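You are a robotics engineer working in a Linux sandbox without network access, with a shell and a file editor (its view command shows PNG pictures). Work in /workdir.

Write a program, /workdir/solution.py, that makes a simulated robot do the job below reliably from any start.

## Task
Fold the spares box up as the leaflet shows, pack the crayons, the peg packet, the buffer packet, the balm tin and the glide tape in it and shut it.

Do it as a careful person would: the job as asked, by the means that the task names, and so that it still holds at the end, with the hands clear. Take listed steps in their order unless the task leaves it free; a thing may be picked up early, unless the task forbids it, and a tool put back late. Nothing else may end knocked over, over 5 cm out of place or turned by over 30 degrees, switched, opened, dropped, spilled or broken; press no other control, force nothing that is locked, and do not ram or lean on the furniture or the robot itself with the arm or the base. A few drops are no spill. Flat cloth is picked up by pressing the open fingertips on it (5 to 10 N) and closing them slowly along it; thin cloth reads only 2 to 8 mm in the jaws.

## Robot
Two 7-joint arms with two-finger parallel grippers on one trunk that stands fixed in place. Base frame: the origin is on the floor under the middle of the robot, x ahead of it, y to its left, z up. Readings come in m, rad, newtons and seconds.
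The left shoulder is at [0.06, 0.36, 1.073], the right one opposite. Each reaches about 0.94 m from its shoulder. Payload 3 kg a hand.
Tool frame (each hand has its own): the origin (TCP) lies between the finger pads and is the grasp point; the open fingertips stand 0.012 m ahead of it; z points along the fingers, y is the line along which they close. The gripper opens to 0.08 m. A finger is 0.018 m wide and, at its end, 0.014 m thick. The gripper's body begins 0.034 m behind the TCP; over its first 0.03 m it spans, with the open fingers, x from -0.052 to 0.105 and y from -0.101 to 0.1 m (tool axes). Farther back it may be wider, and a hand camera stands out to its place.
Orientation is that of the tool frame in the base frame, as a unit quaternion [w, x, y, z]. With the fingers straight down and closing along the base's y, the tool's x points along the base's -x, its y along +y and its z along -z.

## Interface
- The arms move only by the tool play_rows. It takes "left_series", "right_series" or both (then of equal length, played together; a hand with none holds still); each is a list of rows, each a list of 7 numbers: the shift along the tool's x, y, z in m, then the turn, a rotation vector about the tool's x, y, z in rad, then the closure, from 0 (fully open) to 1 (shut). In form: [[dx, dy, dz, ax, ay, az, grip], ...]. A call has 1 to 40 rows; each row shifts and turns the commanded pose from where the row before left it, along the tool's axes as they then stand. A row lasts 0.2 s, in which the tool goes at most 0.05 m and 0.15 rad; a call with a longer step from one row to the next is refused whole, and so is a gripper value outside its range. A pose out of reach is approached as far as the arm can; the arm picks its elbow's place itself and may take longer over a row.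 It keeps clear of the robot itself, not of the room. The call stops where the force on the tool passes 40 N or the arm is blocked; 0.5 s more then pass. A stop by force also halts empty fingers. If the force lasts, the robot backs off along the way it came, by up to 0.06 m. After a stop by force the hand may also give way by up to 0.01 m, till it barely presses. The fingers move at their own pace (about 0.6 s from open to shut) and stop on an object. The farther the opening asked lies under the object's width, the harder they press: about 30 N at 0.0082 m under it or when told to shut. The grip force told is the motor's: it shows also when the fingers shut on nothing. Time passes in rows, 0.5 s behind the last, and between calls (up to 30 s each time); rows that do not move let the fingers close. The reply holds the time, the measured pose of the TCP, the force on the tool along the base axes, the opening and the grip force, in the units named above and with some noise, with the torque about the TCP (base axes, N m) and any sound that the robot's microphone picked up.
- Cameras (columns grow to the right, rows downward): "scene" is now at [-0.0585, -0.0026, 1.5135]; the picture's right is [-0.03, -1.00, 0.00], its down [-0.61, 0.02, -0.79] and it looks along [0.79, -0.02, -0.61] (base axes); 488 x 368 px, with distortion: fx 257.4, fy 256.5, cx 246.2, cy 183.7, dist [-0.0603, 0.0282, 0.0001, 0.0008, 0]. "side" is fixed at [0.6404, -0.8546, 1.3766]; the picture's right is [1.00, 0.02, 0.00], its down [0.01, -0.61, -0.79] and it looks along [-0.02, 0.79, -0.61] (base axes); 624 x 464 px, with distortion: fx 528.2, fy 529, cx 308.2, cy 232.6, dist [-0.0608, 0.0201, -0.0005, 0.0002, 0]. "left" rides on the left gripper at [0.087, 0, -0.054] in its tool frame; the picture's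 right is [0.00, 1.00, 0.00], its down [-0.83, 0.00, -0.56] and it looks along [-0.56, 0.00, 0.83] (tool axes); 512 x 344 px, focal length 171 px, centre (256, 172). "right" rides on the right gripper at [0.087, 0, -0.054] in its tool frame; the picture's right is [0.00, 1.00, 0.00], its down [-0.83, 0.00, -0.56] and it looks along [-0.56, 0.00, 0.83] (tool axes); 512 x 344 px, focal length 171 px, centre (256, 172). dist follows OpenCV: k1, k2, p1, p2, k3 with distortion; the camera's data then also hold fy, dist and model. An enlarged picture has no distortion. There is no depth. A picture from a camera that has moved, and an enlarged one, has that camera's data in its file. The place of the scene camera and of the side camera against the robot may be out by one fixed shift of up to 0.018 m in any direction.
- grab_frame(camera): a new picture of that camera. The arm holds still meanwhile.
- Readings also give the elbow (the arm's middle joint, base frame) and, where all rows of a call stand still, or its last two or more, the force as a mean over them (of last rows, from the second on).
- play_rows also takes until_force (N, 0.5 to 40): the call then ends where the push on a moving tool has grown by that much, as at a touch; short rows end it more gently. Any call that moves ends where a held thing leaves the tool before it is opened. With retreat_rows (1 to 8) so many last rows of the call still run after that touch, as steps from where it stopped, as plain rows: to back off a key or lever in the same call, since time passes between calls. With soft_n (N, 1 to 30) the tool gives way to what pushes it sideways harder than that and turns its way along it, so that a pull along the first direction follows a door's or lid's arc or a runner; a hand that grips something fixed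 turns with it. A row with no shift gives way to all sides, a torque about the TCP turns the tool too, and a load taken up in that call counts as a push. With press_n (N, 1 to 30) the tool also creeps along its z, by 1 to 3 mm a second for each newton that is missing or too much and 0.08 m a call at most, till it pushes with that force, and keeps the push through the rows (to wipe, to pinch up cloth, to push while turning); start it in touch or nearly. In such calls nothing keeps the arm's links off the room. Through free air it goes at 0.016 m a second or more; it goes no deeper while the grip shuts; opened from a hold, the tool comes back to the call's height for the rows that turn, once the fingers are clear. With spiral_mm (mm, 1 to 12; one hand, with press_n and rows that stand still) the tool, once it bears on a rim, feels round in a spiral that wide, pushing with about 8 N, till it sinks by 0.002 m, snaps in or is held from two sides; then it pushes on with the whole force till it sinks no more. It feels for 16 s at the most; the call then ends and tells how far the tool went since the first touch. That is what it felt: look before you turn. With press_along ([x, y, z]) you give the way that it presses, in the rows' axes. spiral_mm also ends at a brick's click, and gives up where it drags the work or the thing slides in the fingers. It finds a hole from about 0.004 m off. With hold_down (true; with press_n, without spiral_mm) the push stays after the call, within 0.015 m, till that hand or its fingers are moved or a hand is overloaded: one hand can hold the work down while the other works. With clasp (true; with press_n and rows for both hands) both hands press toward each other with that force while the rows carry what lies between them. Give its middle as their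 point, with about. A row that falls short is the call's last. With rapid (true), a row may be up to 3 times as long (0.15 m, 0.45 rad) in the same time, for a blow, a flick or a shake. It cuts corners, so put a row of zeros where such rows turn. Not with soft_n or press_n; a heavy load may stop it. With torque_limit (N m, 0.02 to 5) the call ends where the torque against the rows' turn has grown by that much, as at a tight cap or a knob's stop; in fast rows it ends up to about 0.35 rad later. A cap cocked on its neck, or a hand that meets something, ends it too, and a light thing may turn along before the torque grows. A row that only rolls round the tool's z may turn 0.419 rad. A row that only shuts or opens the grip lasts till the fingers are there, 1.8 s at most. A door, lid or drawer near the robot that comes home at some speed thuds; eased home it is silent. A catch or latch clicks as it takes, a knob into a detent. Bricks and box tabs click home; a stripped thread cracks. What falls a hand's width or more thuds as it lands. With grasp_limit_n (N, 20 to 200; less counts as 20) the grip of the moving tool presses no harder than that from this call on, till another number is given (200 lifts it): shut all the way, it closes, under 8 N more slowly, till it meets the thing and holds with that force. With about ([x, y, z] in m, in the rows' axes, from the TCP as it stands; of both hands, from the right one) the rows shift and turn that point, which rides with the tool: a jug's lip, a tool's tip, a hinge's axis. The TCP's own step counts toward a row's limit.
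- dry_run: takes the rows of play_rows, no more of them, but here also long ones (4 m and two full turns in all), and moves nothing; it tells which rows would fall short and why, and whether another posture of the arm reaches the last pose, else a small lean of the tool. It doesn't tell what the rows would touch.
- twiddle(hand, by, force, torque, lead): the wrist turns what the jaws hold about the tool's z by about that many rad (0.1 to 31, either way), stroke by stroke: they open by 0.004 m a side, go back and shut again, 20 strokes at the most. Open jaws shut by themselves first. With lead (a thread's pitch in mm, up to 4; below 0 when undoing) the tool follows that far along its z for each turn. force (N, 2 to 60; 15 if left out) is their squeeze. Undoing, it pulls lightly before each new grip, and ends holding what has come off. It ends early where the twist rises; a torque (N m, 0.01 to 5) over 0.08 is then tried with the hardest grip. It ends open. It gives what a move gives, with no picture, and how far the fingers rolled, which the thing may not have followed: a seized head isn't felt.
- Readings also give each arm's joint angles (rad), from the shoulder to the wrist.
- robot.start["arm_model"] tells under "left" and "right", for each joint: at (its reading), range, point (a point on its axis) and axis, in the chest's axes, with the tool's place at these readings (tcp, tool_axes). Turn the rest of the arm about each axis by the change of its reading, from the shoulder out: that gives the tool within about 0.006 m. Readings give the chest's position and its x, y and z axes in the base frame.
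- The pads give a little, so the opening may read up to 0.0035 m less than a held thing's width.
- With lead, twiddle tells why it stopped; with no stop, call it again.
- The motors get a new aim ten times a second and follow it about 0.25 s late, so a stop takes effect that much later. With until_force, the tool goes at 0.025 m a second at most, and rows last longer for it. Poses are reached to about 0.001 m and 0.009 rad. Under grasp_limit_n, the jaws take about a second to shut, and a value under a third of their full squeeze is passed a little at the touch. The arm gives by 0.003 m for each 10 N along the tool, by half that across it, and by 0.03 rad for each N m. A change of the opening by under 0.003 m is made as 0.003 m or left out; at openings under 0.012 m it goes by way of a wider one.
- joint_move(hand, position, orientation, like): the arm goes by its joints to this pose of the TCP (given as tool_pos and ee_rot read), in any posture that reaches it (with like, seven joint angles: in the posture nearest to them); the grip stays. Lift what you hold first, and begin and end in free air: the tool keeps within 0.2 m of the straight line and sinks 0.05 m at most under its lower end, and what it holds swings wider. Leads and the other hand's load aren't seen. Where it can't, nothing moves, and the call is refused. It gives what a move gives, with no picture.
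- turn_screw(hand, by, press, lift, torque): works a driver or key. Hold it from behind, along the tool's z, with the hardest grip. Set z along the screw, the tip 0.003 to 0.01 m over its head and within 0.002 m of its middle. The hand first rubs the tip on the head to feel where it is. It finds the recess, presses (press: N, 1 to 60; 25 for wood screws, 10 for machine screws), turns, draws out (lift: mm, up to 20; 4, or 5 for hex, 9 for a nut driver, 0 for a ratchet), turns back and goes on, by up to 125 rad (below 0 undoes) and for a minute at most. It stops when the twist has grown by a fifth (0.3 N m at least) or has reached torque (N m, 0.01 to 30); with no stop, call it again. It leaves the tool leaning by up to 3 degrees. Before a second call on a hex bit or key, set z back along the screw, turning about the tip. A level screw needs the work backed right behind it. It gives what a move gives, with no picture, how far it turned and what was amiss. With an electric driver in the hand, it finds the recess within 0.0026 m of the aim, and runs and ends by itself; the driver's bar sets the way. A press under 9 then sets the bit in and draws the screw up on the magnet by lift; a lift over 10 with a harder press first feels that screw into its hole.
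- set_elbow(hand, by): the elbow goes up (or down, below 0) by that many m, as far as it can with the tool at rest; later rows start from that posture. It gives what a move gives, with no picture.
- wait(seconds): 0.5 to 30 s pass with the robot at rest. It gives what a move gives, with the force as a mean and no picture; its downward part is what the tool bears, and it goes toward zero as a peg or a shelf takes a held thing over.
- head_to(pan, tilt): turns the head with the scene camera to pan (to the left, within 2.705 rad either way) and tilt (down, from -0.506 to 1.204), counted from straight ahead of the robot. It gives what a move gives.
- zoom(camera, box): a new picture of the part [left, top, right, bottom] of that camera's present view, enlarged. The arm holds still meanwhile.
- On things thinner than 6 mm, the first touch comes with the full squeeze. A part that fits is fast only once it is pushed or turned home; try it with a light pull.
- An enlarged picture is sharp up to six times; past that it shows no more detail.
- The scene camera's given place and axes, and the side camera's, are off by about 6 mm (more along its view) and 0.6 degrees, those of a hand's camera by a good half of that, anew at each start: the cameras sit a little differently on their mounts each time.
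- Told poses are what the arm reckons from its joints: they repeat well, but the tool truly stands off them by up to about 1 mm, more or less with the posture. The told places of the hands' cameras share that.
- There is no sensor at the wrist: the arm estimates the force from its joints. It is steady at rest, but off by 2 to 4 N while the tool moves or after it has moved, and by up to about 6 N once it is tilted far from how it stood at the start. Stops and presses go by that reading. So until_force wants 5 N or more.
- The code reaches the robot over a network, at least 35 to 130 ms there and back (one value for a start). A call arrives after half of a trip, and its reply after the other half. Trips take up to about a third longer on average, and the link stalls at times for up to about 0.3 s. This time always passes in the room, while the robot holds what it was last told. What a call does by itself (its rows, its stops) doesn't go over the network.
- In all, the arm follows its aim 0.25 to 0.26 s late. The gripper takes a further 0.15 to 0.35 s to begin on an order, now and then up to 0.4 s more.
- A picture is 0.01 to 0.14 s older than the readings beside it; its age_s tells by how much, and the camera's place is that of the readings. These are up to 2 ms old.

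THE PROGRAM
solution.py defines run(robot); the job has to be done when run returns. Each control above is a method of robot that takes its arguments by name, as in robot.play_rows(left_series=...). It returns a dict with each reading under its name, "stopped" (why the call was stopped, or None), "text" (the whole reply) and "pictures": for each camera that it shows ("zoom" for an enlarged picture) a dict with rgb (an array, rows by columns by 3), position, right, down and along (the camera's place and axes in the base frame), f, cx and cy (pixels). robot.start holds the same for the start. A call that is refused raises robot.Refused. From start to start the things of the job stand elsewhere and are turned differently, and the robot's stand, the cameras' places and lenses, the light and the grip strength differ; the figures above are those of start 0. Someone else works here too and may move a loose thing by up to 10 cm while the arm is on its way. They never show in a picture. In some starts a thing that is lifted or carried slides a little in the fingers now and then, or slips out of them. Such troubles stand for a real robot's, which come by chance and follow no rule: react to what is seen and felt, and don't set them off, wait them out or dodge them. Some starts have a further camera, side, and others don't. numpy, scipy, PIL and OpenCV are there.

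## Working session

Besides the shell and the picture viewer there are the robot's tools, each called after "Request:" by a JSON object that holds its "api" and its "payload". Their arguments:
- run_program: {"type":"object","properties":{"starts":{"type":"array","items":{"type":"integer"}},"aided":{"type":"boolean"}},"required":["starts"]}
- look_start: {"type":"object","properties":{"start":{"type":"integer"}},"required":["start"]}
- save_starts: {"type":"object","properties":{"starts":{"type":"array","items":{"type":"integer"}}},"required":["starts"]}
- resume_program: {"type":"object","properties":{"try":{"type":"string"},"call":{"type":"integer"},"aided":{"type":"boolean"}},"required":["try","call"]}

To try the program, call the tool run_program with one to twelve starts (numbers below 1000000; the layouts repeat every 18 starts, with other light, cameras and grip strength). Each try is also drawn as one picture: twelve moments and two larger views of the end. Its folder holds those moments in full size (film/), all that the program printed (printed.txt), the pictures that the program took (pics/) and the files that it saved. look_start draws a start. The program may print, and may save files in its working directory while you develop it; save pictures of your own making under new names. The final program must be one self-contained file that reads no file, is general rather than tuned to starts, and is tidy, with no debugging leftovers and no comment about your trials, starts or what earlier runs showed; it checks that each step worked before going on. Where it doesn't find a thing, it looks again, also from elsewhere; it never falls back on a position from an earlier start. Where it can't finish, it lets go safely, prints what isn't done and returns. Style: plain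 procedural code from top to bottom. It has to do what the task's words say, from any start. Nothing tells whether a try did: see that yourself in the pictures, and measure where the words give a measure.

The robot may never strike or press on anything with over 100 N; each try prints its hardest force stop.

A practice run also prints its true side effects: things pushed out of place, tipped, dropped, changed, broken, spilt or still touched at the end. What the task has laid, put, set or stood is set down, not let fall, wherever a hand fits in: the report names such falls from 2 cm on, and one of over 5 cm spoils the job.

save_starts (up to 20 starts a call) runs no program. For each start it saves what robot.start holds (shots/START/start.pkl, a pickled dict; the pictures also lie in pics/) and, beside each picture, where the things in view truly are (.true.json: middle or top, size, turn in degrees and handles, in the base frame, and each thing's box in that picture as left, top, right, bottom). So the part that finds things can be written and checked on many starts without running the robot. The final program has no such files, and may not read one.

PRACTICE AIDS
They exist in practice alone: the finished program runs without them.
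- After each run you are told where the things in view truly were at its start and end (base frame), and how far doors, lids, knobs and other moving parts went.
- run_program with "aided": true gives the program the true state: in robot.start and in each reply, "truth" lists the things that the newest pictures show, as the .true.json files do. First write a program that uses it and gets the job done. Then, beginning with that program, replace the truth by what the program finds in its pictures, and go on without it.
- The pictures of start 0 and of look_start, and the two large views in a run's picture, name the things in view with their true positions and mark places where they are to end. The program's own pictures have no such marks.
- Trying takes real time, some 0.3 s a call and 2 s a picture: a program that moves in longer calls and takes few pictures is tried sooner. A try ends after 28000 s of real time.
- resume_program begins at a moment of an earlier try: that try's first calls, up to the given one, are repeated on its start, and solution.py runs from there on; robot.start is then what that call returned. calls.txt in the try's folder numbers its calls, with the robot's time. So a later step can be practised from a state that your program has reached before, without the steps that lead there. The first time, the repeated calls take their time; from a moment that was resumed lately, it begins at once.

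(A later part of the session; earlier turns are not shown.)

```bash
cd /workdir && cat src/e_pack.py
```

```text
# ---------------------------------------------------------------- packing

def look_for(name):
    """Where a thing lies: on the table at either end of the box, or in the box; None if it isn't seen."""
    ends = [('left', 690, 400), ('right', 690, -250)][::1 if THINGS[name][4][1] > 0 else -1]
    for height, least, tipped in ((240, 0.48, False), (230, 0.48, True), (190, 0.4, False), (300, 0.33, False)):
        for hand, x, y in [ends[0], ('right', world['x'] + 30, 0), ('left', world['x'] + 90, 190), ends[1]]:
            park(OTHER[hand])
            hover(hand, [x, world['y'] + y, world['table'] + height, -10, 0, 0, 80])
            spot = find_thing(picture(hand), name, least, tipped)
            if spot is not None:
                return spot
    return None


def from_shoulder(hand, spot):
    """How far off a place is for this arm, and in which direction."""
    x, y = spot[:2] - [60, 360 * SIDE[hand]]
    return np.hypot(x, y), np.degrees(np.arctan2(y, x))


def study(hand, name, spot):
    """The middle and the axes of a thing that may have fallen, from four views round it."""
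    views = []
    for offset in ((76, 0), (-15, 0), (100, 85), (100, -85)):
        distance, outward = from_shoulder(hand, spot[:2] + offset)
        place = spot[:2] + offset - max(distance - 730, 0) * np.array([cos(outward), sin(outward)])
        hover(hand, [*place, world['table'] + 130, -10, 0, 0, 80], world['table'] + 130)
        views.append(picture(hand))
        if len(views) == 1 and (seen := find_thing(views[0], name, 0.3)) is not None:
            spot = seen
    middle, axes, merit = fit_fallen(views, name, spot)
    if merit < 1.3:
        raise Failed('it is not where it was seen')
    return middle, axes


def level_spot(name, middle, axes):
    """The x, y and yaw of a thing that lies flat or on a long side on the card or the table; else None."""
    size, round_ = THINGS[name][:2]
    for up in (2,) if round_ else (2, 1):
        if abs(axes[2, up]) > cos(9) and middle[2] - size[up] / 2 < foot_at(middle) + 7:
            world['sizes'][name] = size[0], size[3 - up], size[up]
            return np.array([*middle[:2], np.degrees(np.arctan2(axes[1, 0], axes[0, 0]))])
    return None


def obstacles(name):
    """Points on the rims of the card and on the tops of the other things."""
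    turns, shifts = panel_frames(world)
    points = [np.einsum('nij,nj->ni', turns[MARK_PANEL], MARK_PLACE) + shifts[MARK_PANEL]]
    for other, spot in world['things'].items():
        if other != name:
            top = prism(other, *spot, foot_at(spot)).reshape(2, -1, 3)[1]
            rim = np.linspace(top, np.roll(top, 1, axis=0), 48 // len(top)).reshape(-1, 3)
            points += [rim, (rim + top.mean(axis=0)) / 2]
    return np.vstack(points)


def clearance(q, width, points):
    """How near these points or the table come to the hand on its way to pose q, with a thing this wide in its jaws."""
    axes = tool_axes(q)
    x, y, z = ((points - q[:3]) @ axes).T
    outside = q[6] / 2 + np.interp(-z, (3, 18), (14, 26))
    fingers = np.max([np.abs(x) - 10, np.abs(y) - outside, width / 2 - 6 - np.abs(y), z - 12], axis=0)
    body = np.max([x - 105, -52 - x, np.abs(y) - 101, z + 34], axis=0)
    corners = np.array([(9, q[6] / 2 + 14, 12), (-9, q[6] / 2 + 14, 12), (105, 101, -34), (-52, 101, -34)])
    lowest = q[2] + (corners @ [axes[2, 0], -abs(axes[2, 1]), axes[2, 2]]).min()
    return min(fingers.min(), body.min(), lowest - world['table'] - 1)


def shut_on(hand, pose, widths):
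    """Come down round a thing, grip it, and lift it a little."""
    axis = tool_axes(pose)[:, 2]
    go(hand, shifted(pose, *-56 * axis))
    go(hand, shifted(pose, *-24 * axis), step=8)
    go(hand, pose, step=5, until_force=10)
    if arm['reply']['stopped']:
        raise Failed('the fingers have met something beside it')
    grip(hand, 0, grasp_limit_n=20)
    if np.abs(measured(hand)[6] + 1 - np.array(widths)).min() > 6:
        raise Failed('it is not in the jaws')
    go(hand, shifted(arm[hand], z=28), step=10)


def take(hand, name, spot, grasp):
    """Look at a thing from close by till it is seen at rest, and pick it up as `grasp` says for its place."""
    hover(hand, shifted(grasp(spot), z=140))
    for _ in range(4):
        go(hand, shifted(grasp(spot), z=70))
        before, spot = spot, find_thing(picture(hand), name)
        if spot is None or np.linalg.norm((spot - before)[:2]) > 40:
            raise Failed('it is not where it was seen')
        if np.linalg.norm((spot - before)[:2]) < 6:
            break
    shut_on(hand, grasp(spot), THINGS[name][0])


def set_down(hand, pose):
    """Lower what the hand holds till it touches, and let go only if that is at about the right height."""
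    go(hand, shifted(pose, z=max(arm[hand][2] - pose[2], 25)), step=20)
    go(hand, pose, step=4, until_force=7)
    if measured(hand)[2] > pose[2] + 16:
        raise Failed('something is in the way of setting it down')
    grip(hand, measured(hand)[6] + 7)
    go(hand, shifted(arm[hand], *-70 * tool_axes(pose)[:, 2]), step=10)


def grasp_pose(spot, turn, lean, offset, opening):
    """Fingers beside a thing, `offset` from its middle in the direction `turn`, and leaning that way."""
    way = np.array([cos(turn), sin(turn)])
    q = np.array([0, 0, 0, *lean * way, turn, min(opening, 80)])
    q[:3] = [*spot[:2] + offset * way, foot_at(spot) + 12.5] - 7 * tool_axes(q)[:, 2]
    return q


def free_place(hand, name):
    """A place on the table at this hand's end of the box, well away from the card and the other things."""
    points = obstacles(name)[:, :2]
    places = [np.array([x, SIDE[hand] * y]) for x in (760, 700, 640) for y in (340, 410, 480)]
    return max(places, key=lambda place: min(85, np.linalg.norm(points - place, axis=1).min()))


def fetch(hand, name, spot):
    """Take a thing that is too far off for an upright hand with a leaning one, and set it down nearer."""
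    size, round_ = THINGS[name][:2]

    def grasp(place):
        distance, outward = from_shoulder(hand, place)
        pitch = 90 if size[0] < 70 else 180
        turn = outward if round_ else outward + (place[2] - outward + pitch / 2) % pitch - pitch / 2
        camera_up = SIDE[hand] * (turn - outward) > -25
        q = grasp_pose(place, turn, 20 if not camera_up else 38 if distance < 875 else 42, min(886 - distance, 0), 80)
        q[5] -= 180 * SIDE[hand] * camera_up
        return q

    take(hand, name, spot, grasp)
    set_down(hand, np.r_[free_place(hand, name), arm[hand][2] - 27.5, arm[hand][3:]])


def plain_grasp(hand, name, spot, mishaps, margin=2):
    """A grip that suits the thing's place in the box and has room for the fingers, or None. Mishaps vary it."""
    _, round_, _, _, (_, _, yaw, offset) = THINGS[name]
    yaw, width, points = -SIDE[hand] * yaw, world['sizes'][name][1], obstacles(name)
    turns = -SIDE[hand] * np.roll((0, 90, 45, -45), -(mishaps // 2)) if round_ else [(spot[2] - yaw + 90) % 180 - 90]
    poses = (grasp_pose(spot, yaw + turn, 0, offset, width + gap) for turn in turns for gap in (16, 11, 8)[mishaps % 2:])
    return next((q for q in poses if clearance(q, width, points) > margin), None)


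def put(hand, name, spot, mishaps):
    """Carry a thing to its place, squarely over the wall and clear of the table's edge; or back, if that is barred."""
    X, Y, yaw, offset = THINGS[name][4]
    yaw *= -SIDE[hand]

    def grasp(place):
        pose = plain_grasp(hand, name, place, mishaps)
        if pose is None:
            raise Failed('the fingers have no room beside it')
        return pose

    take(hand, name, spot, grasp)
    source = shifted(arm[hand], z=-28)
    slot = at([X + offset * cos(yaw), Y + offset * sin(yaw), 11], yaw=yaw)
    start = in_box_frame(source)[1]
    route = [(20, min(start, 370)), (10, Y)] if start > 320 else [(35, -140), (35, -50)] if start < -110 else []
    try:
        go(hand, shifted(source, z=64), step=15)
        go(hand, *[np.r_[at([*point, 71])[:3], slot[3:]] for point in route], shifted(slot, z=60), step=25)
        check_box(hand)
        set_down(hand, slot)
    except Failed:
        wait(1)
        if measured(hand)[6] > 12:
            go(hand, shifted(arm[hand], z=slot[2] + 60 - arm[hand][2]), step=10)
            set_down(hand, source)
        raise


def any_grasp(name, middle, axes):
    """The best grip on a thing that lies anyhow, with the width that it holds; None if the fingers fit nowhere."""
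    size, round_ = THINGS[name][:2]
    if round_:
        level = unit(np.cross(axes[:, 2], [0.001, 0, 1]))
        ways = [(rotation(turn * axes[:, 2]) @ level, size[0], np.zeros(3)) for turn in range(0, 180, 10)]
        ways += [(axes[:, 2], size[2], np.cross(level, axes[:, 2]) * height) for height in (8, 16)]
    else:
        ways = [(axes[:, i], size[i], axes[:, j] * offset * (size[j] / 2 - 9))
                for i in range(3) for j in range(3) if i != j and size[i] < 70 for offset in np.linspace(-1, 1, 7)]
    points, choices = obstacles(name), []
    for closing, width, offset in ways:
        closing = closing * np.copysign(1, closing[1])
        slope, yaw = np.degrees([np.arcsin(np.clip(closing[2], -1, 1)), np.arctan2(-closing[0], closing[1])])
        for gap in (16, 10) if abs(slope) < 28 else ():
            q = np.array([0, 0, 0, *slope * unit(closing[:2]), yaw, width + gap])
            q[:3] = middle + offset - 9 * tool_axes(q)[:, 2]
            room = clearance(q, width, points)
            if room > 1.5:
                choices.append((min(room, 6) + (gap - abs(slope) - np.linalg.norm(offset)) / 8, q, width))
    return max(choices, key=lambda choice: choice[0])[1:] if choices else None


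def lift_out(hand, name, middle, axes, pose, width):
    """Pick a thing up as it lies, and set it down as level as the hand allows: on the open lid or on the table.

    A tall thing that is held by its two faces is set down leaning sideways, so that it tips onto one of them.
    """
    corners = (block(*THINGS[name][:2]) @ axes.T + middle - pose[:3]) @ tool_axes(pose)
    normal = axes[:, 2] @ tool_axes(pose)
    tilt = np.degrees(np.arctan(normal[0] / normal[2])) if abs(normal[1]) < 0.7 else 0
    points, lid, way = obstacles(name), at([0, 215, 0])[:2], pose[5]
    place = lid if foot_at(middle) > world['table'] and room_along(points, lid, lid)[0] > 70 else free_place(hand, name)
    if abs(normal[1]) >= 0.7 and np.ptp(corners[:, 2]) > 48:
        place, tilt, way = free_place(hand, name), -35 * SIDE[hand], way + 90
    for most in (45, 35, 25, 15, 0):
        goal = np.array([*place, 0, *np.clip(tilt, -most, most) * np.array([cos(way), sin(way)]), pose[5], 0])
        goal[2] = foot_at(place) - 1 - (corners @ tool_axes(goal)[2]).min()
        if clearance(shifted(goal, opening=width + 7), width, points) > 2:
            break
    hover(hand, shifted(pose, *-100 * tool_axes(pose)[:, 2]))
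    shut_on(hand, pose, [width])
    height = world['table'] + 66 - (corners @ tool_axes(pose)[2]).min()
    go(hand, shifted(arm[hand], z=height - arm[hand][2]), step=10)
    go(hand, shifted(goal, z=66), step=25)
    set_down(hand, goal)


def drag(hand, name, top, goal, heading, turn=0):
    """Slide and turn a thing with the fingertips on this point of its top. On the card, the other hand holds the box."""
    def ends(yaw, opening):
        yaw = (yaw + 90) % 180 - 90
        return np.array([[*top[:2], top[2] + 12, 0, 0, yaw, opening], [*goal, top[2] + 12, 0, 0, yaw + turn, opening]])

    points = obstacles(name)
    choices = [ends(heading + 90, 18)] + [ends(yaw, 0) for yaw in range(0, 180, 15)]
    start, finish = max(choices, key=lambda pair: min(3, *(clearance(shifted(q, z=6), 0, points) for q in pair)))
    if foot_at(top) > world['table']:
        hand = 'left' if in_box_frame(top)[1] > 40 else 'right'
        park(hand)
        hold(*(('right', (0, -83), (0, 35), 90, 56, 22, 54) if hand == 'left' else ('left', (8, 235), (0, -15), -90)))
    holding = arm[OTHER[hand]].copy()
    hover(hand, start)
    go(hand, shifted(start, z=45), step=20)
    go(hand, shifted(start, z=-8), step=3, until_force=5)
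    lower = measured(hand)[2] - 1 - start[2]
    play({hand: [shifted(start, z=lower)], OTHER[hand]: [holding]}, step=3)
    go(hand, shifted(finish, z=lower), step=4)
    go(hand, shifted(arm[hand], z=10), step=4)
    rise(hand)


def room_along(points, start, goal):
    """The distances from a straight way to the nearest of these points that stand up, from its start to its goal."""
    standing = points[points[:, 2] > world['table'] + 12, None, :2]
    return np.linalg.norm(standing - np.linspace(start[:2], goal[:2], 12), axis=2).min(axis=0)


def nudge(hand, name, spot):
    """Slide a thing that lies in the box to its place: the fingers may not fit beside it."""
    _, round_, _, _, (X, Y, yaw, _) = THINGS[name]
    turn = 0 if round_ else (world['yaw'] + yaw - spot[2] + 90) % 180 - 90
    drag(hand, name, np.r_[spot[:2], foot_at(spot) + world['sizes'][name][2]], at([X, Y, 0])[:2], spot[2], turn)


def drag_free(hand, name, middle, axes, level):
    """Slide a thing to where the fingers have room, or else away from what it leans on; never toward the table's edge."""
    points, heading = obstacles(name), np.degrees(np.arctan2(axes[1, 0], axes[0, 0]))

    def merit(goal):
        room = room_along(points, middle, goal)
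        if level and room.min() > min(room[0], world['sizes'][name][1] / 2) - 2:
            for margin in (7, 5, 3):
                if plain_grasp(hand, name, np.r_[goal, heading], 0, margin) is not None:
                    return 300 + 5 * margin - np.linalg.norm(goal - middle[:2])
        return room[-1] + room.min()

    goals = [middle[:2] + far * np.array([cos(turn), sin(turn)]) for far in (5, 9, 14, 21, 30) for turn in range(0, 360, 15)]
    goal = max((goal for goal in goals if goal[0] > min(middle[0] - 3, world['edge'] + 40)), key=merit)
    top = middle[2] + (np.array(THINGS[name][0]) / 2 / np.maximum(np.abs(axes[2]), 0.01)).min()
    drag(hand, name, np.r_[middle[:2], top], goal, heading)


def well_placed(name, spot):
    """Whether a thing lies near its own place, and clear of where the wings and the flap come down."""
    if spot is None:
        return False
    X, Y = in_box_frame(prism(name, *spot, 0)).T
    return np.linalg.norm(in_box_frame(spot) - THINGS[name][4][:2]) < 14 and np.abs(X).max() < 88 and Y.min() > -66


def move_on(hand, name, spot, mishaps, attempt):
    """Do what brings a thing nearer to its place, and tell whether it has been set down there."""
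    if from_shoulder(hand, spot)[0] > 775 or spot[0] > 815:
        fetch(hand, name, spot)
        return False
    if mishaps or (np.abs(in_box_frame(spot)) < 82).all():
        middle, axes = study(hand, name, spot)
        spot = level_spot(name, middle, axes)
        room = room_along(obstacles(name), middle, at([*THINGS[name][4][:2], 0]))
        if spot is not None and not mishaps and attempt < 3 and room.min() > min(room[0], world['sizes'][name][1] / 2) - 5:
            nudge(hand, name, spot)
            survey()
            return True
        if spot is None or plain_grasp(hand, name, spot, mishaps) is None:
            grasp = any_grasp(name, middle, axes)
            if grasp and attempt % 4 < 3:
                lift_out(hand, name, middle, axes, *grasp)
            else:
                drag_free(hand, name, middle, axes, spot is not None)
            survey()
            return False
    put(hand, name, spot, mishaps)
    return True


def pack(name):
    """Put a thing in its place, looking for it anew after each mishap; tell whether it is there."""
    spot, mishaps, at_rest = look_for(name), 0, True
    for attempt in range(12):
        if spot is None or well_placed(name, spot) and at_rest or mishaps > 5:
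            break
        hand = 'left' if spot[1] > world['y'] + 130 else 'right'
        park(OTHER[hand])
        try:
            at_rest = move_on(hand, name, spot, mishaps, attempt)
            rise(hand)
            spot = find_thing(picture(hand), name)
        except Failed as why:
            print(f'Broke off while packing the {name}: {why}')
            back_off()
            survey()
            spot, mishaps, at_rest = None, mishaps + 1, False
        if spot is None:
            spot = look_for(name)
    if spot is not None:
        world['things'][name] = spot
    return well_placed(name, spot)


def pack_box():
    """Pack all things; then look at them together, and see to any that is not in its place."""
    unseen = list(THINGS)
    for _ in range(3):
        left_out = [name for name in unseen if not pack(name)]
        views = survey()
        unseen = [name for name in THINGS if not any(well_placed(name, find_thing(view, name)) for view in views)]
        if not unseen:
            return
    if left_out:
        raise Failed('these are not packed: ' + ', '.join(left_out))


# ---------------------------------------------------------------- shutting

def on_lid(back, lid, radius, lean, X=0, roll=0):
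    """Shut fingers on the lid, `radius` from its crease; back wall and lid stand at these angles from flat."""
    along, normal = np.array([0, cos(lid), sin(lid)]), np.array([0, sin(lid), -cos(lid)])
    point = np.array([X, 86.5 + 51 * cos(back), 1.5 + 51 * sin(back)]) + radius * along
    tilt = 180 - lid + lean
    corner = 9 * abs(sin(tilt)) * normal + 9 * np.sign(tilt) * (1 - abs(cos(tilt))) * along
    return at(point + 1.5 * normal + corner, (roll, lean), -90)


def guide(Y, height):
    """Open fingers that lean toward the box from before its front wall, with their foremost corner here."""
    return at([0, Y, height], (0, 40), 90, 60, (-9, 0, 12))


def hold_front():
    approach('right', guide(-86, 150))
    go('right', guide(-86, 75))
    go('right', guide(-86, 51), step=3)


def anything_astray():
    """Look into the box with the left hand: is a thing seen anywhere but in its place?"""
    hover('left', [world['x'] + 70, world['y'] + 130, world['table'] + 200, -10, 0, 0, 80])
    view = picture('left')
    return any((spot := find_thing(view, name)) is not None and not well_placed(name, spot) for name in THINGS)


def swing_lid():
    """The right hand holds the box, and the left one swings the lid over till it is 30 degrees from shut."""
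    def lifting(angle):
        return bearing(np.array([-overhang(290) - 24, 86.5, 1.5]), (0, 1), angle, 203 - 0.35 * angle, (16, -40), -90)

    hold_front()
    if world['back wall'] + world['lid'] < 25:
        if anything_astray():
            back_off()
            pack_box()
            hold_front()
        outside = shifted(lifting(0), y=35, z=-10)
        approach('left', outside)
        go('left', shifted(outside, z=50), outside, step=30)
        go('left', shifted(lifting(0), z=-10), step=6)
        go('left', *map(lifting, np.linspace(0, 40, 6)), step=10)
        swing = [(50, 55, 145, -45, -50, 8), (65, 70, 140, -50, -25), (80, 88, 135, -50), (90, 105, 125, -48),
                 (90, 120, 110, -45), (90, 135, 92, -37)]
    else:  # a lid that stands already is pushed low down, so that the back wall rises before the wings come down
        swing = [(40, 75, 35, -55), (65, 110, 30, -50), (90, 138, 30, -37), (90, 145, 50, -32)]
        outside = shifted(on_lid(*swing[0]), y=80)
        hover('left', outside, 1020)
        go('left', outside, step=20)
    world.update({'back wall': 55, 'lid': 40})
    go('left', *[on_lid(*pose) for pose in swing], on_lid(90, 150, 76, -28), step=8)
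    go('right', guide(-92, 64), guide(-108, 80), step=5)


def tuck_flap():
    """Push the flap upright and lower the lid with it; if the lid then meets resistance, the flap has missed."""
    for more in (0, 2, 4):
        go('right', guide(-108, 95), step=8)
        go('left', on_lid(90, 158 - more, 70, -24), step=4)
        go('right', guide(-92, 94), guide(-67 + more, 83), step=3)
        play({'left': [on_lid(90, 162, 70, -22), on_lid(90, 168, 70, -22)],
              'right': [guide(-66 + more, 72), guide(-69 + more, 70)]}, step=2)
        go('right', guide(-108, 75), step=12)
        go('left', on_lid(90, 175, 70, -22), step=3, until_force=10)
        if not arm['reply']['stopped']:
            go('right', guide(-130, 150), step=20)
            return
    raise Failed('the flap does not go in')


def shut_lid():
    if world['back wall'] + world['lid'] < 150:
        swing_lid()
        tuck_flap()
    else:
        park('right')
        approach('left', on_lid(90, 150, 70, -22))
        go('left', on_lid(90, 150, 70, -22))
    go('left', *[on_lid(90, angle, 70, -22) for angle in (175, 178, 181.5)], step=3)
    wait(8)
    go('left', shifted(arm['left'], z=15), step=3)
    rise('left')


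def push_back(inside=125):
    """Push the shut box back onto the table."""
    park('left')
    start = at([-122, 0, 22], opening=80)
    approach('right', start)
    go('right', shifted(start, z=60), start, step=20)
    finish = at([inside - overhang() - 107, 0, 22], opening=80)
    go('right', finish, step=6)
    go('right', shifted(finish, x=-15))
    world['x'] += inside - overhang()


def shut_box():
    work('bringing the box back into its lane', lambda: None, 53, [],
         lambda: abs(overhang() - 53) < 9 and abs(world['yaw'] - world['edge turn'] - SKEW) < 3)
    work('shutting the lid', shut_lid, 0, ['back wall', 'lid'], lambda: world['back wall'] + world['lid'] > 172)
    work('pushing the box back', push_back, 0, [], lambda: overhang() > 105)


# ---------------------------------------------------------------- the job

def look_round():
    """Find the blank, the table's edge and the things, from ever higher up till it works."""
    for raised in (0, 30, 60):
        world.update({key: 0 for key in [*PANELS, *MOUNT['left'], *MOUNT['right']]})
        world.update(x=WORKPLACE[0], y=WORKPLACE[1], table=WORKPLACE[2], yaw=0, latched=False, doubt=0)
        world['sizes'] = {name: thing[0] for name, thing in THINGS.items()}
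        try:
            calibrate(raised)
            views = survey()
            find_edge(views)
        except Failed as why:
            print(f'Looking again: {why}')
            continue
        world['things'] = {name: spot for view in views for name in THINGS if (spot := find_thing(view, name)) is not None}
        world['lane'] = free_lane()
        return
    raise Failed('the blank is not found')


def run(robot):
    arm.update(robot=robot, reply=robot.start, clicks=0, left=np.zeros(7), right=np.zeros(7))
    arm.update({hand: measured(hand) for hand in HANDS})
    to_do = ['folding the box', 'packing it', 'shutting it']
    try:
        look_round()
        for stage in (fold_box, pack_box, shut_box):
            stage()
            to_do.pop(0)
    except (Failed, robot.Refused) as why:
        back_off()
        print(f'Not done: {", ".join(to_do)} ({why})')
```

```bash
cd /workdir && cat src/dev.py; cat M N R L Q; ls; ls tries 2>/dev/null | tail -30
```

```text
# ================= dev =================
import pickle, time, traceback
np.set_printoptions(precision=1,suppress=True,linewidth=220)
LOG=open('log.txt','w'); D={'n':0,'T':{},'k':0}
def log(*a): print(*a,file=LOG,flush=True)
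print_=print
def print(*a,**k):
    if 'file' in k: print_(*a,**k)
    else: print_(*a); log('PRINT',*a)
TN={'left side':'near side','right side':'far side','left front ear':'near front ear','right front ear':'far front ear','left back ear':'near back ear','right back ear':'far back ear','lid flap':'flap','left lid wing':'near wing','right lid wing':'far wing'}
SH={'near side':'sN','far side':'sF','near front ear':'eNf','far front ear':'eFf','near back ear':'eNb','far back ear':'eFb','front wall':'h1','wall top':'h2','inner wall':'h3','back wall':'h4','lid':'h5','flap':'fl','near wing':'wN','far wing':'wF'}
def true_state():
    T=D['T']
    if 'spares box' not in T: return None
    b=T['spares box'][1]; st=dict(world,x=b['centre'][0]*1000,y=b['centre'][1]*1000,yaw=b['yaw']); piv=[]
    for k,(n,t) in T.items():
        m=k.replace('spares box ',''); m=TN.get(m,m)
        if m in SH:
            st[m]=t['now']
            if n>=D['n']-2: piv.append((m,np.array(t['pivot'][:2])*1000))
    def res(p):
        F=panel_frames(dict(st,x=p[0],y=p[1],yaw=p[2])); r=[p[:2]-np.array(b['centre'][:2])*1000,[(p[2]-b['yaw'])*.7]]
        for m,q in piv:
            i=list(PANELS).index(m); c=np.r_[np.mean(PANELS[m][1][:2],0),0]
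            if 'wing' in m: c[1]=219.3
            if 'ear' in m: c[0]=np.sign(c[0])*122.9
            r.append((F[0][i]@c+F[1][i])[:2]-q)
        return np.concatenate(r)
    st['x'],st['y'],st['yaw']=least_squares(res,[st['x'],st['y'],st['yaw']],loss='soft_l1').x
    return st
def dump_world(): return {k:({n:p.round(1).tolist() for n,p in v.items()} if k=='things' else {n:tuple(map(int,p)) for n,p in v.items()} if k=='sizes' else round(float(v),3)) for k,v in world.items() if k!='doubt'}
def tab():
    try: a,b,c=[D['T']['spares box '+k][1]['now'] for k in('front wall','wall top','inner wall')]
    except KeyError: return ''
    return f"h2={b:.1f} tab {-86.5-51.2*cos(a)-6.8*cos(a+b)-52*cos(a+b+c):.2f}/{1.5+51.2*sin(a)+6.8*sin(a+b)+52*sin(a+b+c):.2f}"
def tip():
    try: a,b,c=[D['T']['spares box '+k][1]['now'] for k in('back wall','lid','lid flap')]
    except KeyError: return ''
    return f"h4={a:.1f} h5={b:.1f} fl={c:.1f} tip {86.5+51.1*cos(a)+162.9*cos(a+b)+43.7*cos(a+b+c):.1f}/{1.5+51.1*sin(a)+162.9*sin(a+b)+43.7*sin(a+b+c):.1f} y={D['T']['spares box'][1]['centre'][1]*1000-world['y']:.1f}"
class Spy:
    def __init__(s,r): s.r=r; s.start=r.start; s.Refused=r.Refused
    def __getattr__(s,n):
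        def f(**k):
            try: r=getattr(s.r,n)(**k)
            except s.Refused as e: D['n']+=1; log(f"#{D['n']} REFUSED {n} {e}",k if n=='joint_move' else ''); raise
            D['n']+=1
            for t in r.get('truth',[]):
                o=D['T'].get(t['name'])
                if o and t['name'] in THINGS and D.get('watch') and np.linalg.norm(np.subtract(t['centre'],o[1]['centre']))>.0035: log('MOVED',t['name'],o[0],D['n'],np.array(o[1]['centre'])*1000,np.array(t['centre'])*1000,t['yaw'],t['tilt'])
                D['T'][t['name']]=(D['n'],t)
            if n in('play_rows','joint_move','wait'):
                extra=[l[:200] for l in r['text'].split('\n') if l and not l.startswith(('left_','right_','time_s','chest','head pan','left joints','right joints','stops so far'))]
                F={h[0]:np.round(r[h+'_ft_force']) for h in HANDS}; hs=[h for h in HANDS if h+'_series' in k or k.get('hand')==h]
                fr=[x.name for x in traceback.extract_stack() if x.name not in('f','play','go','<lambda>','work','run','<module>','fold_box','_run_code','_run_module_as_main','dev_run')][-2:]
                A=' '.join(f"{SH[m]}{t['now']:.0f}" for t in r.get('truth',[]) for m in [TN.get(t['name'][11:],t['name'][11:])] if m in SH and abs(t['now']-D.get(m,0))>2)
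                if 'seat_tabs' in fr or 'walk_tabs' in fr: A=tab()
                if 'tuck_flap' in fr or 'swing_lid' in fr: A=tip()
                for t in r.get('truth',[]):
                    m=TN.get(t['name'][11:],t['name'][11:])
                    if m in SH and abs(t['now']-D.get(m,0))>2: D[m]=t['now']
                log(f"{'!' if extra or r['stopped'] else '.'}#{D['n']}",'>'.join(fr),*[f"{h[0].upper()} z{r[h+'_tool_pos'][2]*1000-752:.1f} w{r[h+'_width']*1000:.1f} q{np.round(np.degrees(r[h+'_joint angles'])).astype(int)}" for h in hs],'F',F['l'],F['r'],A,*extra)
            return r
        return f
_locate=locate
def locate(views,moved=()):
    before=dict(world); t0=time.process_time(); ok=_locate(views,moved); st=true_state(); D['k']+=1
    pickle.dump(dict(views=[{k:v for k,v in w.items() if k not in('smooth','teal','purity')} for w in views],before=before,moved=moved,true=st,things={k:v[1] for k,v in D['T'].items() if k in THINGS}),open(f"view{D['k']:02d}_{D['n']}.pkl",'wb'))
    f,e=support(views,world)
    s=f"SEE #{D['n']} {ok} {f}/{e} {time.process_time()-t0:.0f}s "+str(np.array([world[k] for k in('x','y','yaw')]))
    if st:
        s+=' err'+str(np.array([world[k]-st[k] for k in('x','y','yaw')]))+' '+' '.join(f"{SH[m]}={st[m]:.0f}"+(f"({world[m]-st[m]:+.0f})" if abs(world[m]-st[m])>2.5 else '') for m in SH if abs(st[m])>2.5 or abs(world[m])>2.5)
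        if USE_TRUTH is True: world.update(st); ok=True
    else: s+=' '+' '.join(f"{SH[m]}={world[m]:.0f}" for m in SH if abs(world[m])>2.5)
    log(s+(f" in={overhang():.0f}" if 'edge' in world else '')); return ok
_find_thing=find_thing
def find_thing(view,name,*a,**k):
    p=_find_thing(view,name,*a,**k); t=D['T'].get(name); D['k']+=1
    if 'dump' in D: pickle.dump(dict(view={k:v for k,v in view.items() if k not in('smooth','teal','purity')},name=name,world=dict(world),true=t and t[1]),open(f"thing{D['k']:02d}_{D['n']}.pkl",'wb'))
    if t:
        q=np.array([*np.array(t[1]['centre'][:2])*1000,t[1]['yaw']])
        if 'dump' in D: log('THING',name,q,None if p is None else np.r_[p[:2]-q[:2],(p[2]-q[2]+90)%180-90])
        if t[0]>=D['n']-1 and (USE_TRUTH is True or USE_TRUTH and p is None and 'dump' in D): return q
    elif 'dump' in D: log('THING',name,p)
    return p
_fit_fallen=fit_fallen
def fit_fallen(views,name,spot):
    m,A,sc=r=_fit_fallen(views,name,spot); t=D['T'].get(name)
    if t:
        t=t[1]; c=np.array(t['centre'])*1000
        pickle.dump(dict(views=[{k:v for k,v in w.items() if k not in('smooth','teal','purity')} for w in views],world=dict(world),name=name,spot=spot,things={k:v[1] for k,v in D['T'].items() if k in THINGS}),open(f"fall_{name[:3]}_{D['n']}.pkl",'wb'))
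        log(f"STUDY #{D['n']}",name,in_box_frame(c),f"z{c[2]-740:.0f} tilt {t['tilt']} | {np.degrees(np.arccos(abs(A[2,2]))):.0f} err {m-c} spot {spot[:2]-c[:2]} {sc:.2f}")
    return r
def traced(f):
    def g(*a,**k): log(f"DO {f.__name__} #{D['n']}",*[x for x in a if isinstance(x,str)],a[4] if f.__name__=='lift_out' else ''); return f(*a,**k)
    return g
fetch,put,lift_out,nudge,drag_free=map(traced,(fetch,put,lift_out,nudge,drag_free))
_check_box=check_box
def check_box(hand):
    global support
    s=support
    b=np.array([world[k] for k in('x','y','yaw')])
    def spy(*a,**k):
        r=s(*a,**k); log('CHECK',hand,traceback.extract_stack()[-5].name,*r,np.array([world[k] for k in('x','y','yaw')])-b); return r
    support=spy
    try: _check_box(hand)
    finally: support=s
_work=work
def skip(what):
    if 'from' in D and D['from'] in what: del D['from']
    return 'from' in D
def work(what,*a):
    if skip(what): return
    D['watch']='shutting' in what
    log(f"STEP {what} #{D['n']} STATE",repr((dump_world(),{h:arm[h].round(2).tolist() for h in HANDS}))); _work(what,*a)
_pack=pack
def pack(name):
    if skip('pack '+name): return
    D['dump']=1; log(f"STEP pack {name} #{D['n']} STATE",repr((dump_world(),{h:arm[h].round(2).tolist() for h in HANDS}))); return _pack(name)
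_run=run
def run(robot):
    _run(Spy(robot)); log('END',{k:(np.array(v[1]['centre'])*1000,v[1]['tilt']) for k,v in D['T'].items() if k in THINGS})
#!/bin/bash
# summary of the latest run(s): M [pattern] [width]
n=$(ls runs | sort | tail -1 | cut -d_ -f1)
for d in runs/${n}_*; do echo "== $d"; grep -v '^\.' $d/log.txt | sed -e 's/ STATE.*//' -e 's/  */ /g' -e 's/the force on the tool passed its limit/F/' -e 's/; the commanded pose.*//' | grep -E "${1:-.}" | cut -c1-${2:-230}; done
#!/bin/bash
# N run from to [width]: per-call details
sed -e 's/ STATE.*//' -e 's/  */ /g' -e 's/the force on the tool passed its limit/F/' -e 's/; the commanded pose.*//' -e 's/\[ /[/g' -e 's/\. / /g' -e 's/\.\]/]/g' runs/$1/log.txt | awk -v a=$2 -v b=$3 '{ if (match($0,/#[0-9]+/)) n=substr($0,RSTART+1,RLENGTH-1)+0; if (n>=a && n<=b) print }' | grep -v viewpoints | cut -c1-${4:-170}
#!/usr/bin/env python3
# R run step-pattern truth|vis 'code'  : build a solution that resumes at that STEP
import sys,re,subprocess,textwrap
run,pat,mode=sys.argv[1:4]; code=sys.argv[4] if len(sys.argv)>4 else sys.stdin.read()
l=[l for l in open(f'/workdir/runs/{run}/log.txt') if l.startswith('STEP') and re.search(pat,l.split('STATE')[0])][0]
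if code=='rest': code=f"D['from']={pat!r}\nfold_box(); pack_box(); shut_box()"
n=int(re.search(r'#(\d+)',l)[1]); st=l.split('STATE')[1].strip()
subprocess.run(['/workdir/B',mode])
open('/workdir/solution.py','a').write(f'''
def mark(what): log(f"STEP {{what}} #{{D['n']}} STATE",repr((dump_world(),{{h:arm[h].round(2).tolist() for h in HANDS}})))
def dev_run():
{textwrap.indent(textwrap.dedent(code).strip(),'    ')}
def run(robot):
    w,a={st}
    D['n']={n}; world.update(w,doubt=0); world.setdefault('sizes',{{k:v[0] for k,v in THINGS.items()}}); world.setdefault('latched',w['inner wall']>90); world['things']={{k:np.array(v) for k,v in w.get('things',{{}}).items()}}; arm.update({{h:np.array(a[h]) for h in a}},robot=Spy(robot),clicks=0,reply=robot.start)
    for t in robot.start.get('truth',[]): D['T'][t['name']]=(D['n'],t)
    try: dev_run()
    except Failed as e: log('FAILED',e)
''')
print(run,n)
#!/bin/bash
# L seed run shut
sed -e "s/SEED/$1/" -e "s/SHUT/${3:-0}/" w/loop.py | ./R $2 'pack crayons' vis
#!/bin/bash
./M 'DROP|STUDY|^DO|PACKED|PRINT|FAILED|^!' 150 | grep -v -e 'test drop' -e 'changed by' -e 'drag_free>drag' -e 'nudge>drag' -e '>set_down.*stopped in row' | sed -e 's/q\[[^]]*\]//'
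B
L
M
N
Q
R
col.py
kin.py
lib0.py
lib1.py
lib2.py
mont.py
ops.py
pics
runs
shots
solution.py
src
start0
vis.py
w
```

```bash
cd /workdir && ls runs | tail -20; for s in 114 115 117 118 119 121 122 123; do echo == $s; n=$(grep 'STEP folding the near side' runs/113_start$s/log.txt | head -1 | sed -e 's/ STATE.*//' -e 's/.*#//'); ./N 113_start$s $n $((n+22)) 200 | grep -E 'hold|fold_near|crease_for' ; done | cut -c1-190
```

```text
106_start28
107_start28
108_start28
109_start28
110_start28
111_start28
112_start28
113_start114
113_start115
113_start116
113_start117
113_start118
113_start119
113_start120
113_start121
113_start122
113_start123
113_start124
113_start125
114_start115
== 114
CHECK right fold_near 392 421 [-3.3 2.1 0.1]
.#126 fold_near_side>fold_near R z-28.3 w0.0 q[23 32 15 144 -146 48 -185] F [0 0 1] [1 -0 -0] 
CHECK left hold 297 319 [-1.2 -0.2 -0 ]
.#130 fold_near>hold L z16.5 w69.9 q[35 48 0 95 -6 32 -137] F [1 1 -0] [1 -0 0] 
.#131 fold_near>hold L z6.2 w69.9 q[35 49 0 95 -7 32 -137] F [1 1 -0] [1 -0 0] 
.#132 fold_near>hold L z4.2 w69.9 q[35 49 0 95 -7 32 -137] F [-2 4 12] [1 -0 0] 
.#133 fold_near>hold L z4.1 w69.9 q[35 49 0 95 -7 31 -136] F [1 2 18] [1 -0 0] 
.#134 fold_near>hold L z4.0 w69.9 q[35 49 0 95 -7 31 -136] F [-1 2 23] [1 -0 0] 
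!#135 fold_near_side>fold_near R z30.8 w0.0 q[19 29 11 131 -145 32 -195] F [2 2 1] [-1 1 2] sN132 stopped in row 33 (left hand): F at 40 N (the readings are from after the stop)
== 115
CHECK right fold_near 402 432 [0.4 0.1 0.1]
.#126 fold_near_side>fold_near R z-28.4 w0.0 q[16 30 15 151 -154 51 -182] F [-0 -1 -0] [-2 -3 -0] 
CHECK left hold 297 317 [-0.1 -0.1 -0 ]
.#130 fold_near>hold L z16.6 w69.9 q[39 53 0 85 -7 38 -134] F [-1 -1 -1] [-2 -2 -0] 
.#131 fold_near>hold L z6.8 w69.9 q[39 54 1 85 -7 37 -133] F [-0 -1 -0] [-2 -2 -0] 
.#132 fold_near>hold L z3.6 w69.9 q[39 54 1 85 -7 37 -133] F [-2 2 11] [-2 -2 -0] 
.#133 fold_near>hold L z3.6 w69.9 q[39 54 1 85 -7 36 -133] F [-2 2 17] [-2 -2 -0] 
.#134 fold_near>hold L z3.5 w69.9 q[39 54 0 85 -8 36 -133] F [-0 1 21] [-2 -2 -0] 
!#135 fold_near_side>fold_near R z31.3 w0.0 q[13 26 12 136 -153 33 -190] F [-1 -2 0] [-2 -2 2] sN130 stopped in row 34 (left hand): F at 40 N (the readings are from after the stop)
== 117
CHECK right fold_near 394 428 [0.4 0.8 0.1]
.#127 fold_near_side>fold_near R z-28.0 w0.0 q[16 30 15 150 -155 51 -182] F [-0 2 1] [-1 -3 -1] 
CHECK left hold 294 313 [-0.5 -0 -0 ]
.#131 fold_near>hold L z15.5 w70.0 q[37 53 1 85 -8 38 -133] F [-0 2 -1] [-0 -3 -1] 
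.#132 fold_near>hold L z6.9 w70.0 q[37 54 1 85 -8 37 -133] F [-1 1 1] [-0 -3 -1] 
.#133 fold_near>hold L z3.5 w70.2 q[39 54 0 84 -6 37 -134] F [-1 2 12] [-0 -3 -0] 
.#134 fold_near>hold L z3.4 w70.2 q[39 54 0 85 -7 36 -134] F [-0 2 18] [-0 -3 -1] 
.#135 fold_near>hold L z3.3 w70.2 q[39 54 0 85 -7 36 -134] F [-2 2 23] [-0 -3 -0] 
.#136 fold_near_side>fold_near R z27.4 w0.0 q[13 28 11 134 -155 32 -190] F [4 1 21] [-15 -5 4] sN140 eNf-10 eNb-10
.#137 fold_near>crease_for R z25.1 w0.0 q[13 28 11 134 -155 32 -190] F [5 1 21] [-17 -6 10] sN145 eNf-22 eNb-22
.#138 crease_for>wait F [5 1 21] [-14 -5 7] sN148 eNf-33 eNb-33
.#139 fold_near_side>fold_near R z25.1 w0.0 q[15 23 12 145 -154 39 -186] F [4 2 21] [-2 -3 -0] sN88 eNf-15 eNb-15
.#140 fold_near>rise L z147.4 w70.0 q[37 39 3 89 -7 48 -134] F [-0 0 -1] [-2 -3 -0] 
.#141 fold_near_side>fold_near L z197.4 w70.0 q[32 25 1 103 -5 46 -142] F [-0 0 -1] [-2 -2 0] 
.#142 fold_near_side>fold_near R z24.6 w0.0 q[14 21 15 149 -153 41 -185] F [0 -2 1] [-0 -3 2] 
.#143 fold_near>rise R z147.7 w0.0 q[14 -2 13 152 -143 21 -195] F [-2 0 1] [0 -2 -1] 
== 118
CHECK right fold_near 394 422 [-0.7 0 0.1]
.#126 fold_near_side>fold_near R z-27.8 w0.0 q[16 30 15 150 -156 51 -182] F [0 -1 1] [-3 -4 2] 
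CHECK left hold 302 326 [1 0 0]
.#130 fold_near>hold L z16.6 w70.0 q[38 53 1 85 -8 38 -132] F [0 -1 -0] [-2 -3 3] 
.#131 fold_near>hold L z6.6 w70.0 q[37 54 1 85 -8 37 -132] F [1 -1 0] [-2 -3 3] 
.#132 fold_near>hold L z3.6 w70.1 q[39 54 0 85 -7 37 -133] F [-1 2 12] [-2 -3 2] 
.#133 fold_near>hold L z3.5 w70.1 q[39 54 0 85 -7 36 -133] F [-1 1 18] [-2 -3 2] 
.#134 fold_near>hold L z3.4 w70.1 q[39 54 0 85 -7 36 -133] F [0 -0 22] [-2 -3 2] 
!#135 fold_near_side>fold_near R z31.1 w0.0 q[13 26 12 136 -155 33 -190] F [2 -0 0] [-4 -2 4] sN131 stopped in row 33 (left hand): F at 40 N (the readings are from after the stop)
== 119
CHECK right fold_near 398 430 [-0 -0.3 0.1]
.#126 fold_near_side>fold_near R z-27.5 w0.0 q[17 30 15 151 -153 52 -182] F [-1 0 -1] [-0 -2 2] 
CHECK left hold 294 316 [0.3 0.5 0 ]
.#130 fold_near>hold L z15.8 w70.1 q[39 53 0 85 -7 37 -134] F [-1 -0 -1] [0 -2 1] 
.#131 fold_near>hold L z6.3 w70.1 q[39 54 0 85 -7 37 -134] F [1 -0 0] [0 -2 1] 
.#132 fold_near>hold L z3.7 w69.8 q[39 54 0 85 -7 37 -134] F [-2 1 11] [0 -2 1] 
.#133 fold_near>hold L z3.6 w69.8 q[39 54 0 85 -7 36 -134] F [1 -0 17] [0 -2 1] 
.#134 fold_near>hold L z3.5 w69.8 q[39 54 0 85 -7 36 -134] F [-2 2 22] [0 -2 1] 
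.#135 fold_near_side>fold_near R z26.7 w0.0 q[13 27 11 135 -152 32 -191] F [5 0 21] [-13 -4 6] sN140 eNf-11 eNb-11
.#136 fold_near>crease_for R z24.5 w0.0 q[13 28 11 134 -153 32 -190] F [6 0 21] [-15 -6 12] sN145 eNf-23 eNb-23
.#137 fold_near>crease_for R z23.5 w0.0 q[13 28 11 134 -153 32 -190] F [6 0 21] [-15 -6 11] sN148 eNf-29 eNb-29
.#138 fold_near>crease_for R z22.6 w0.0 q[13 28 11 134 -153 32 -190] F [6 0 21] [-15 -6 11] eNf-36 eNb-36
.#139 crease_for>wait F [6 0 21] [-13 -5 10] sN151 eNf-42 eNb-45
.#140 fold_near_side>fold_near R z25.4 w0.0 q[14 23 14 146 -152 39 -187] F [5 1 21] [0 -2 2] sN90 eNf-21 eNb-23
.#141 fold_near>rise L z147.0 w70.1 q[38 38 1 90 -6 48 -136] F [1 0 -2] [1 -1 2] 
.#142 fold_near_side>fold_near L z198.2 w70.1 q[32 25 1 103 -5 47 -142] F [0 0 -3] [1 -1 2] 
.#143 fold_near_side>fold_near R z25.1 w0.0 q[15 21 14 149 -151 41 -186] F [1 0 -3] [0 -1 1] 
== 121
CHECK right fold_near 390 420 [-0.4 0.1 0.1]
.#126 fold_near_side>fold_near R z-28.5 w0.0 q[16 30 15 151 -155 51 -182] F [-1 -0 0] [0 -0 2] 
CHECK left hold 304 324 [-0.1 -0.4 -0 ]
.#130 fold_near>hold L z15.6 w69.9 q[38 53 1 85 -8 37 -133] F [0 0 -1] [1 -0 1] 
.#131 fold_near>hold L z6.5 w69.9 q[38 54 1 85 -8 37 -133] F [1 0 -1] [1 -0 1] 
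.#132 fold_near>hold L z4.3 w70.2 q[38 54 1 85 -8 37 -132] F [-2 2 13] [1 -0 1] 
.#133 fold_near>hold L z4.3 w70.2 q[38 54 1 85 -8 36 -132] F [1 0 18] [1 -0 1] 
.#134 fold_near>hold L z4.2 w70.2 q[38 54 1 85 -8 36 -132] F [-1 2 22] [1 -0 1] 
.#135 fold_near_side>fold_near R z26.7 w0.0 q[12 28 12 134 -155 32 -190] F [6 -1 21] [-14 -2 6] sN140 eNf-10 eNb-10
.#136 fold_near>crease_for R z24.5 w0.0 q[12 28 12 134 -155 32 -190] F [7 -1 21] [-17 -5 12] sN145 eNf-22 eNb-22
.#137 crease_for>wait F [7 -0 21] [-14 -2 10] sN148 eNf-32 eNb-32
.#138 fold_near_side>fold_near R z25.3 w0.0 q[14 22 13 145 -155 38 -186] F [6 0 22] [-2 -1 1] sN87 eNf-15 eNb-15
.#139 fold_near>rise L z147.6 w69.9 q[37 38 2 89 -7 48 -134] F [2 0 -1] [-2 -2 1] 
.#140 fold_near_side>fold_near L z197.2 w69.9 q[32 25 1 103 -5 46 -141] F [1 0 -1] [-1 -2 0] 
.#141 fold_near_side>fold_near R z25.0 w0.0 q[15 21 14 149 -153 40 -185] F [1 0 -0] [1 0 1] 
.#142 fold_near>rise R z147.7 w0.0 q[15 -2 12 152 -144 21 -196] F [1 0 -0] [0 -1 1] 
== 122
CHECK right fold_near 392 423 [-0.9 -0.5 0.1]
.#127 fold_near_side>fold_near R z-28.0 w0.0 q[17 30 15 151 -154 51 -182] F [0 -0 -0] [-0 1 1] 
CHECK left hold 299 314 [-0.2 0.4 -0 ]
.#131 fold_near>hold L z16.4 w70.0 q[38 53 1 85 -8 38 -133] F [0 -1 1] [0 0 -1] 
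.#132 fold_near>hold L z7.0 w70.0 q[38 54 1 85 -8 37 -133] F [1 0 2] [0 1 -0] 
.#133 fold_near>hold L z3.6 w70.0 q[38 54 1 85 -8 37 -133] F [-2 2 12] [0 1 -0] 
.#134 fold_near>hold L z3.5 w70.0 q[38 54 1 85 -8 36 -133] F [-1 2 19] [0 1 -0] 
.#135 fold_near>hold L z3.5 w70.0 q[38 54 1 85 -8 36 -133] F [-0 1 23] [0 0 -1] 
.#136 fold_near_side>fold_near R z26.4 w0.0 q[13 27 11 135 -154 32 -190] F [4 -0 23] [-16 -3 5] sN140 eNf-10 eNb-10
.#137 fold_near>crease_for R z24.4 w0.0 q[13 28 11 134 -154 32 -190] F [5 -0 23] [-17 -4 9] sN145 eNf-21 eNb-21
.#138 fold_near>crease_for R z23.1 w0.0 q[13 28 11 134 -154 32 -190] F [5 0 23] [-18 -4 12] sN147 eNf-28 eNb-28
.#139 crease_for>wait F [5 0 23] [-15 -3 8] sN150 eNf-41 eNb-42
.#140 fold_near_side>fold_near R z24.8 w0.0 q[14 23 14 146 -153 39 -186] F [4 0 24] [1 -0 0] sN89 eNf-21 eNb-21
.#141 fold_near>rise L z147.0 w70.0 q[38 38 1 90 -6 47 -134] F [1 -1 -0] [-0 -1 1] 
.#142 fold_near_side>fold_near L z197.7 w70.0 q[32 25 1 104 -6 46 -141] F [1 -1 -0] [-0 -0 1] 
.#143 fold_near_side>fold_near R z24.7 w0.0 q[15 21 14 149 -152 41 -186] F [1 -2 -1] [0 -2 -1] 
.#144 fold_near>rise R z147.2 w0.0 q[14 -2 13 153 -142 22 -196] F [1 -1 -0] [0 -0 -1] 
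== 123
CHECK right fold_near 402 433 [-0.3 0 0.2]
.#126 fold_near_side>fold_near R z-28.0 w0.0 q[16 30 15 151 -156 51 -182] F [0 2 -1] [-0 0 0] 
CHECK left hold 293 311 [0.2 -0.3 0 ]
.#130 fold_near>hold L z16.8 w70.0 q[39 53 0 85 -7 38 -133] F [-1 -0 0] [-0 1 0] 
.#131 fold_near>hold L z6.5 w70.0 q[39 54 0 84 -7 37 -133] F [0 1 -1] [-0 1 0] 
.#132 fold_near>hold L z4.3 w70.0 q[39 54 0 84 -7 37 -133] F [-2 1 9] [-0 1 0] 
.#133 fold_near>hold L z4.2 w70.0 q[39 54 0 84 -7 37 -133] F [-3 3 16] [-0 1 0] 
.#134 fold_near>hold L z4.2 w70.0 q[39 54 0 85 -7 37 -133] F [-0 1 21] [-0 1 0] 
!#135 fold_near_side>fold_near R z31.2 w0.0 q[13 26 11 136 -155 32 -189] F [-4 2 6] [-0 0 4] sN131 stopped in row 34 (left hand): F at 40 N (the readings are from after the stop)
```

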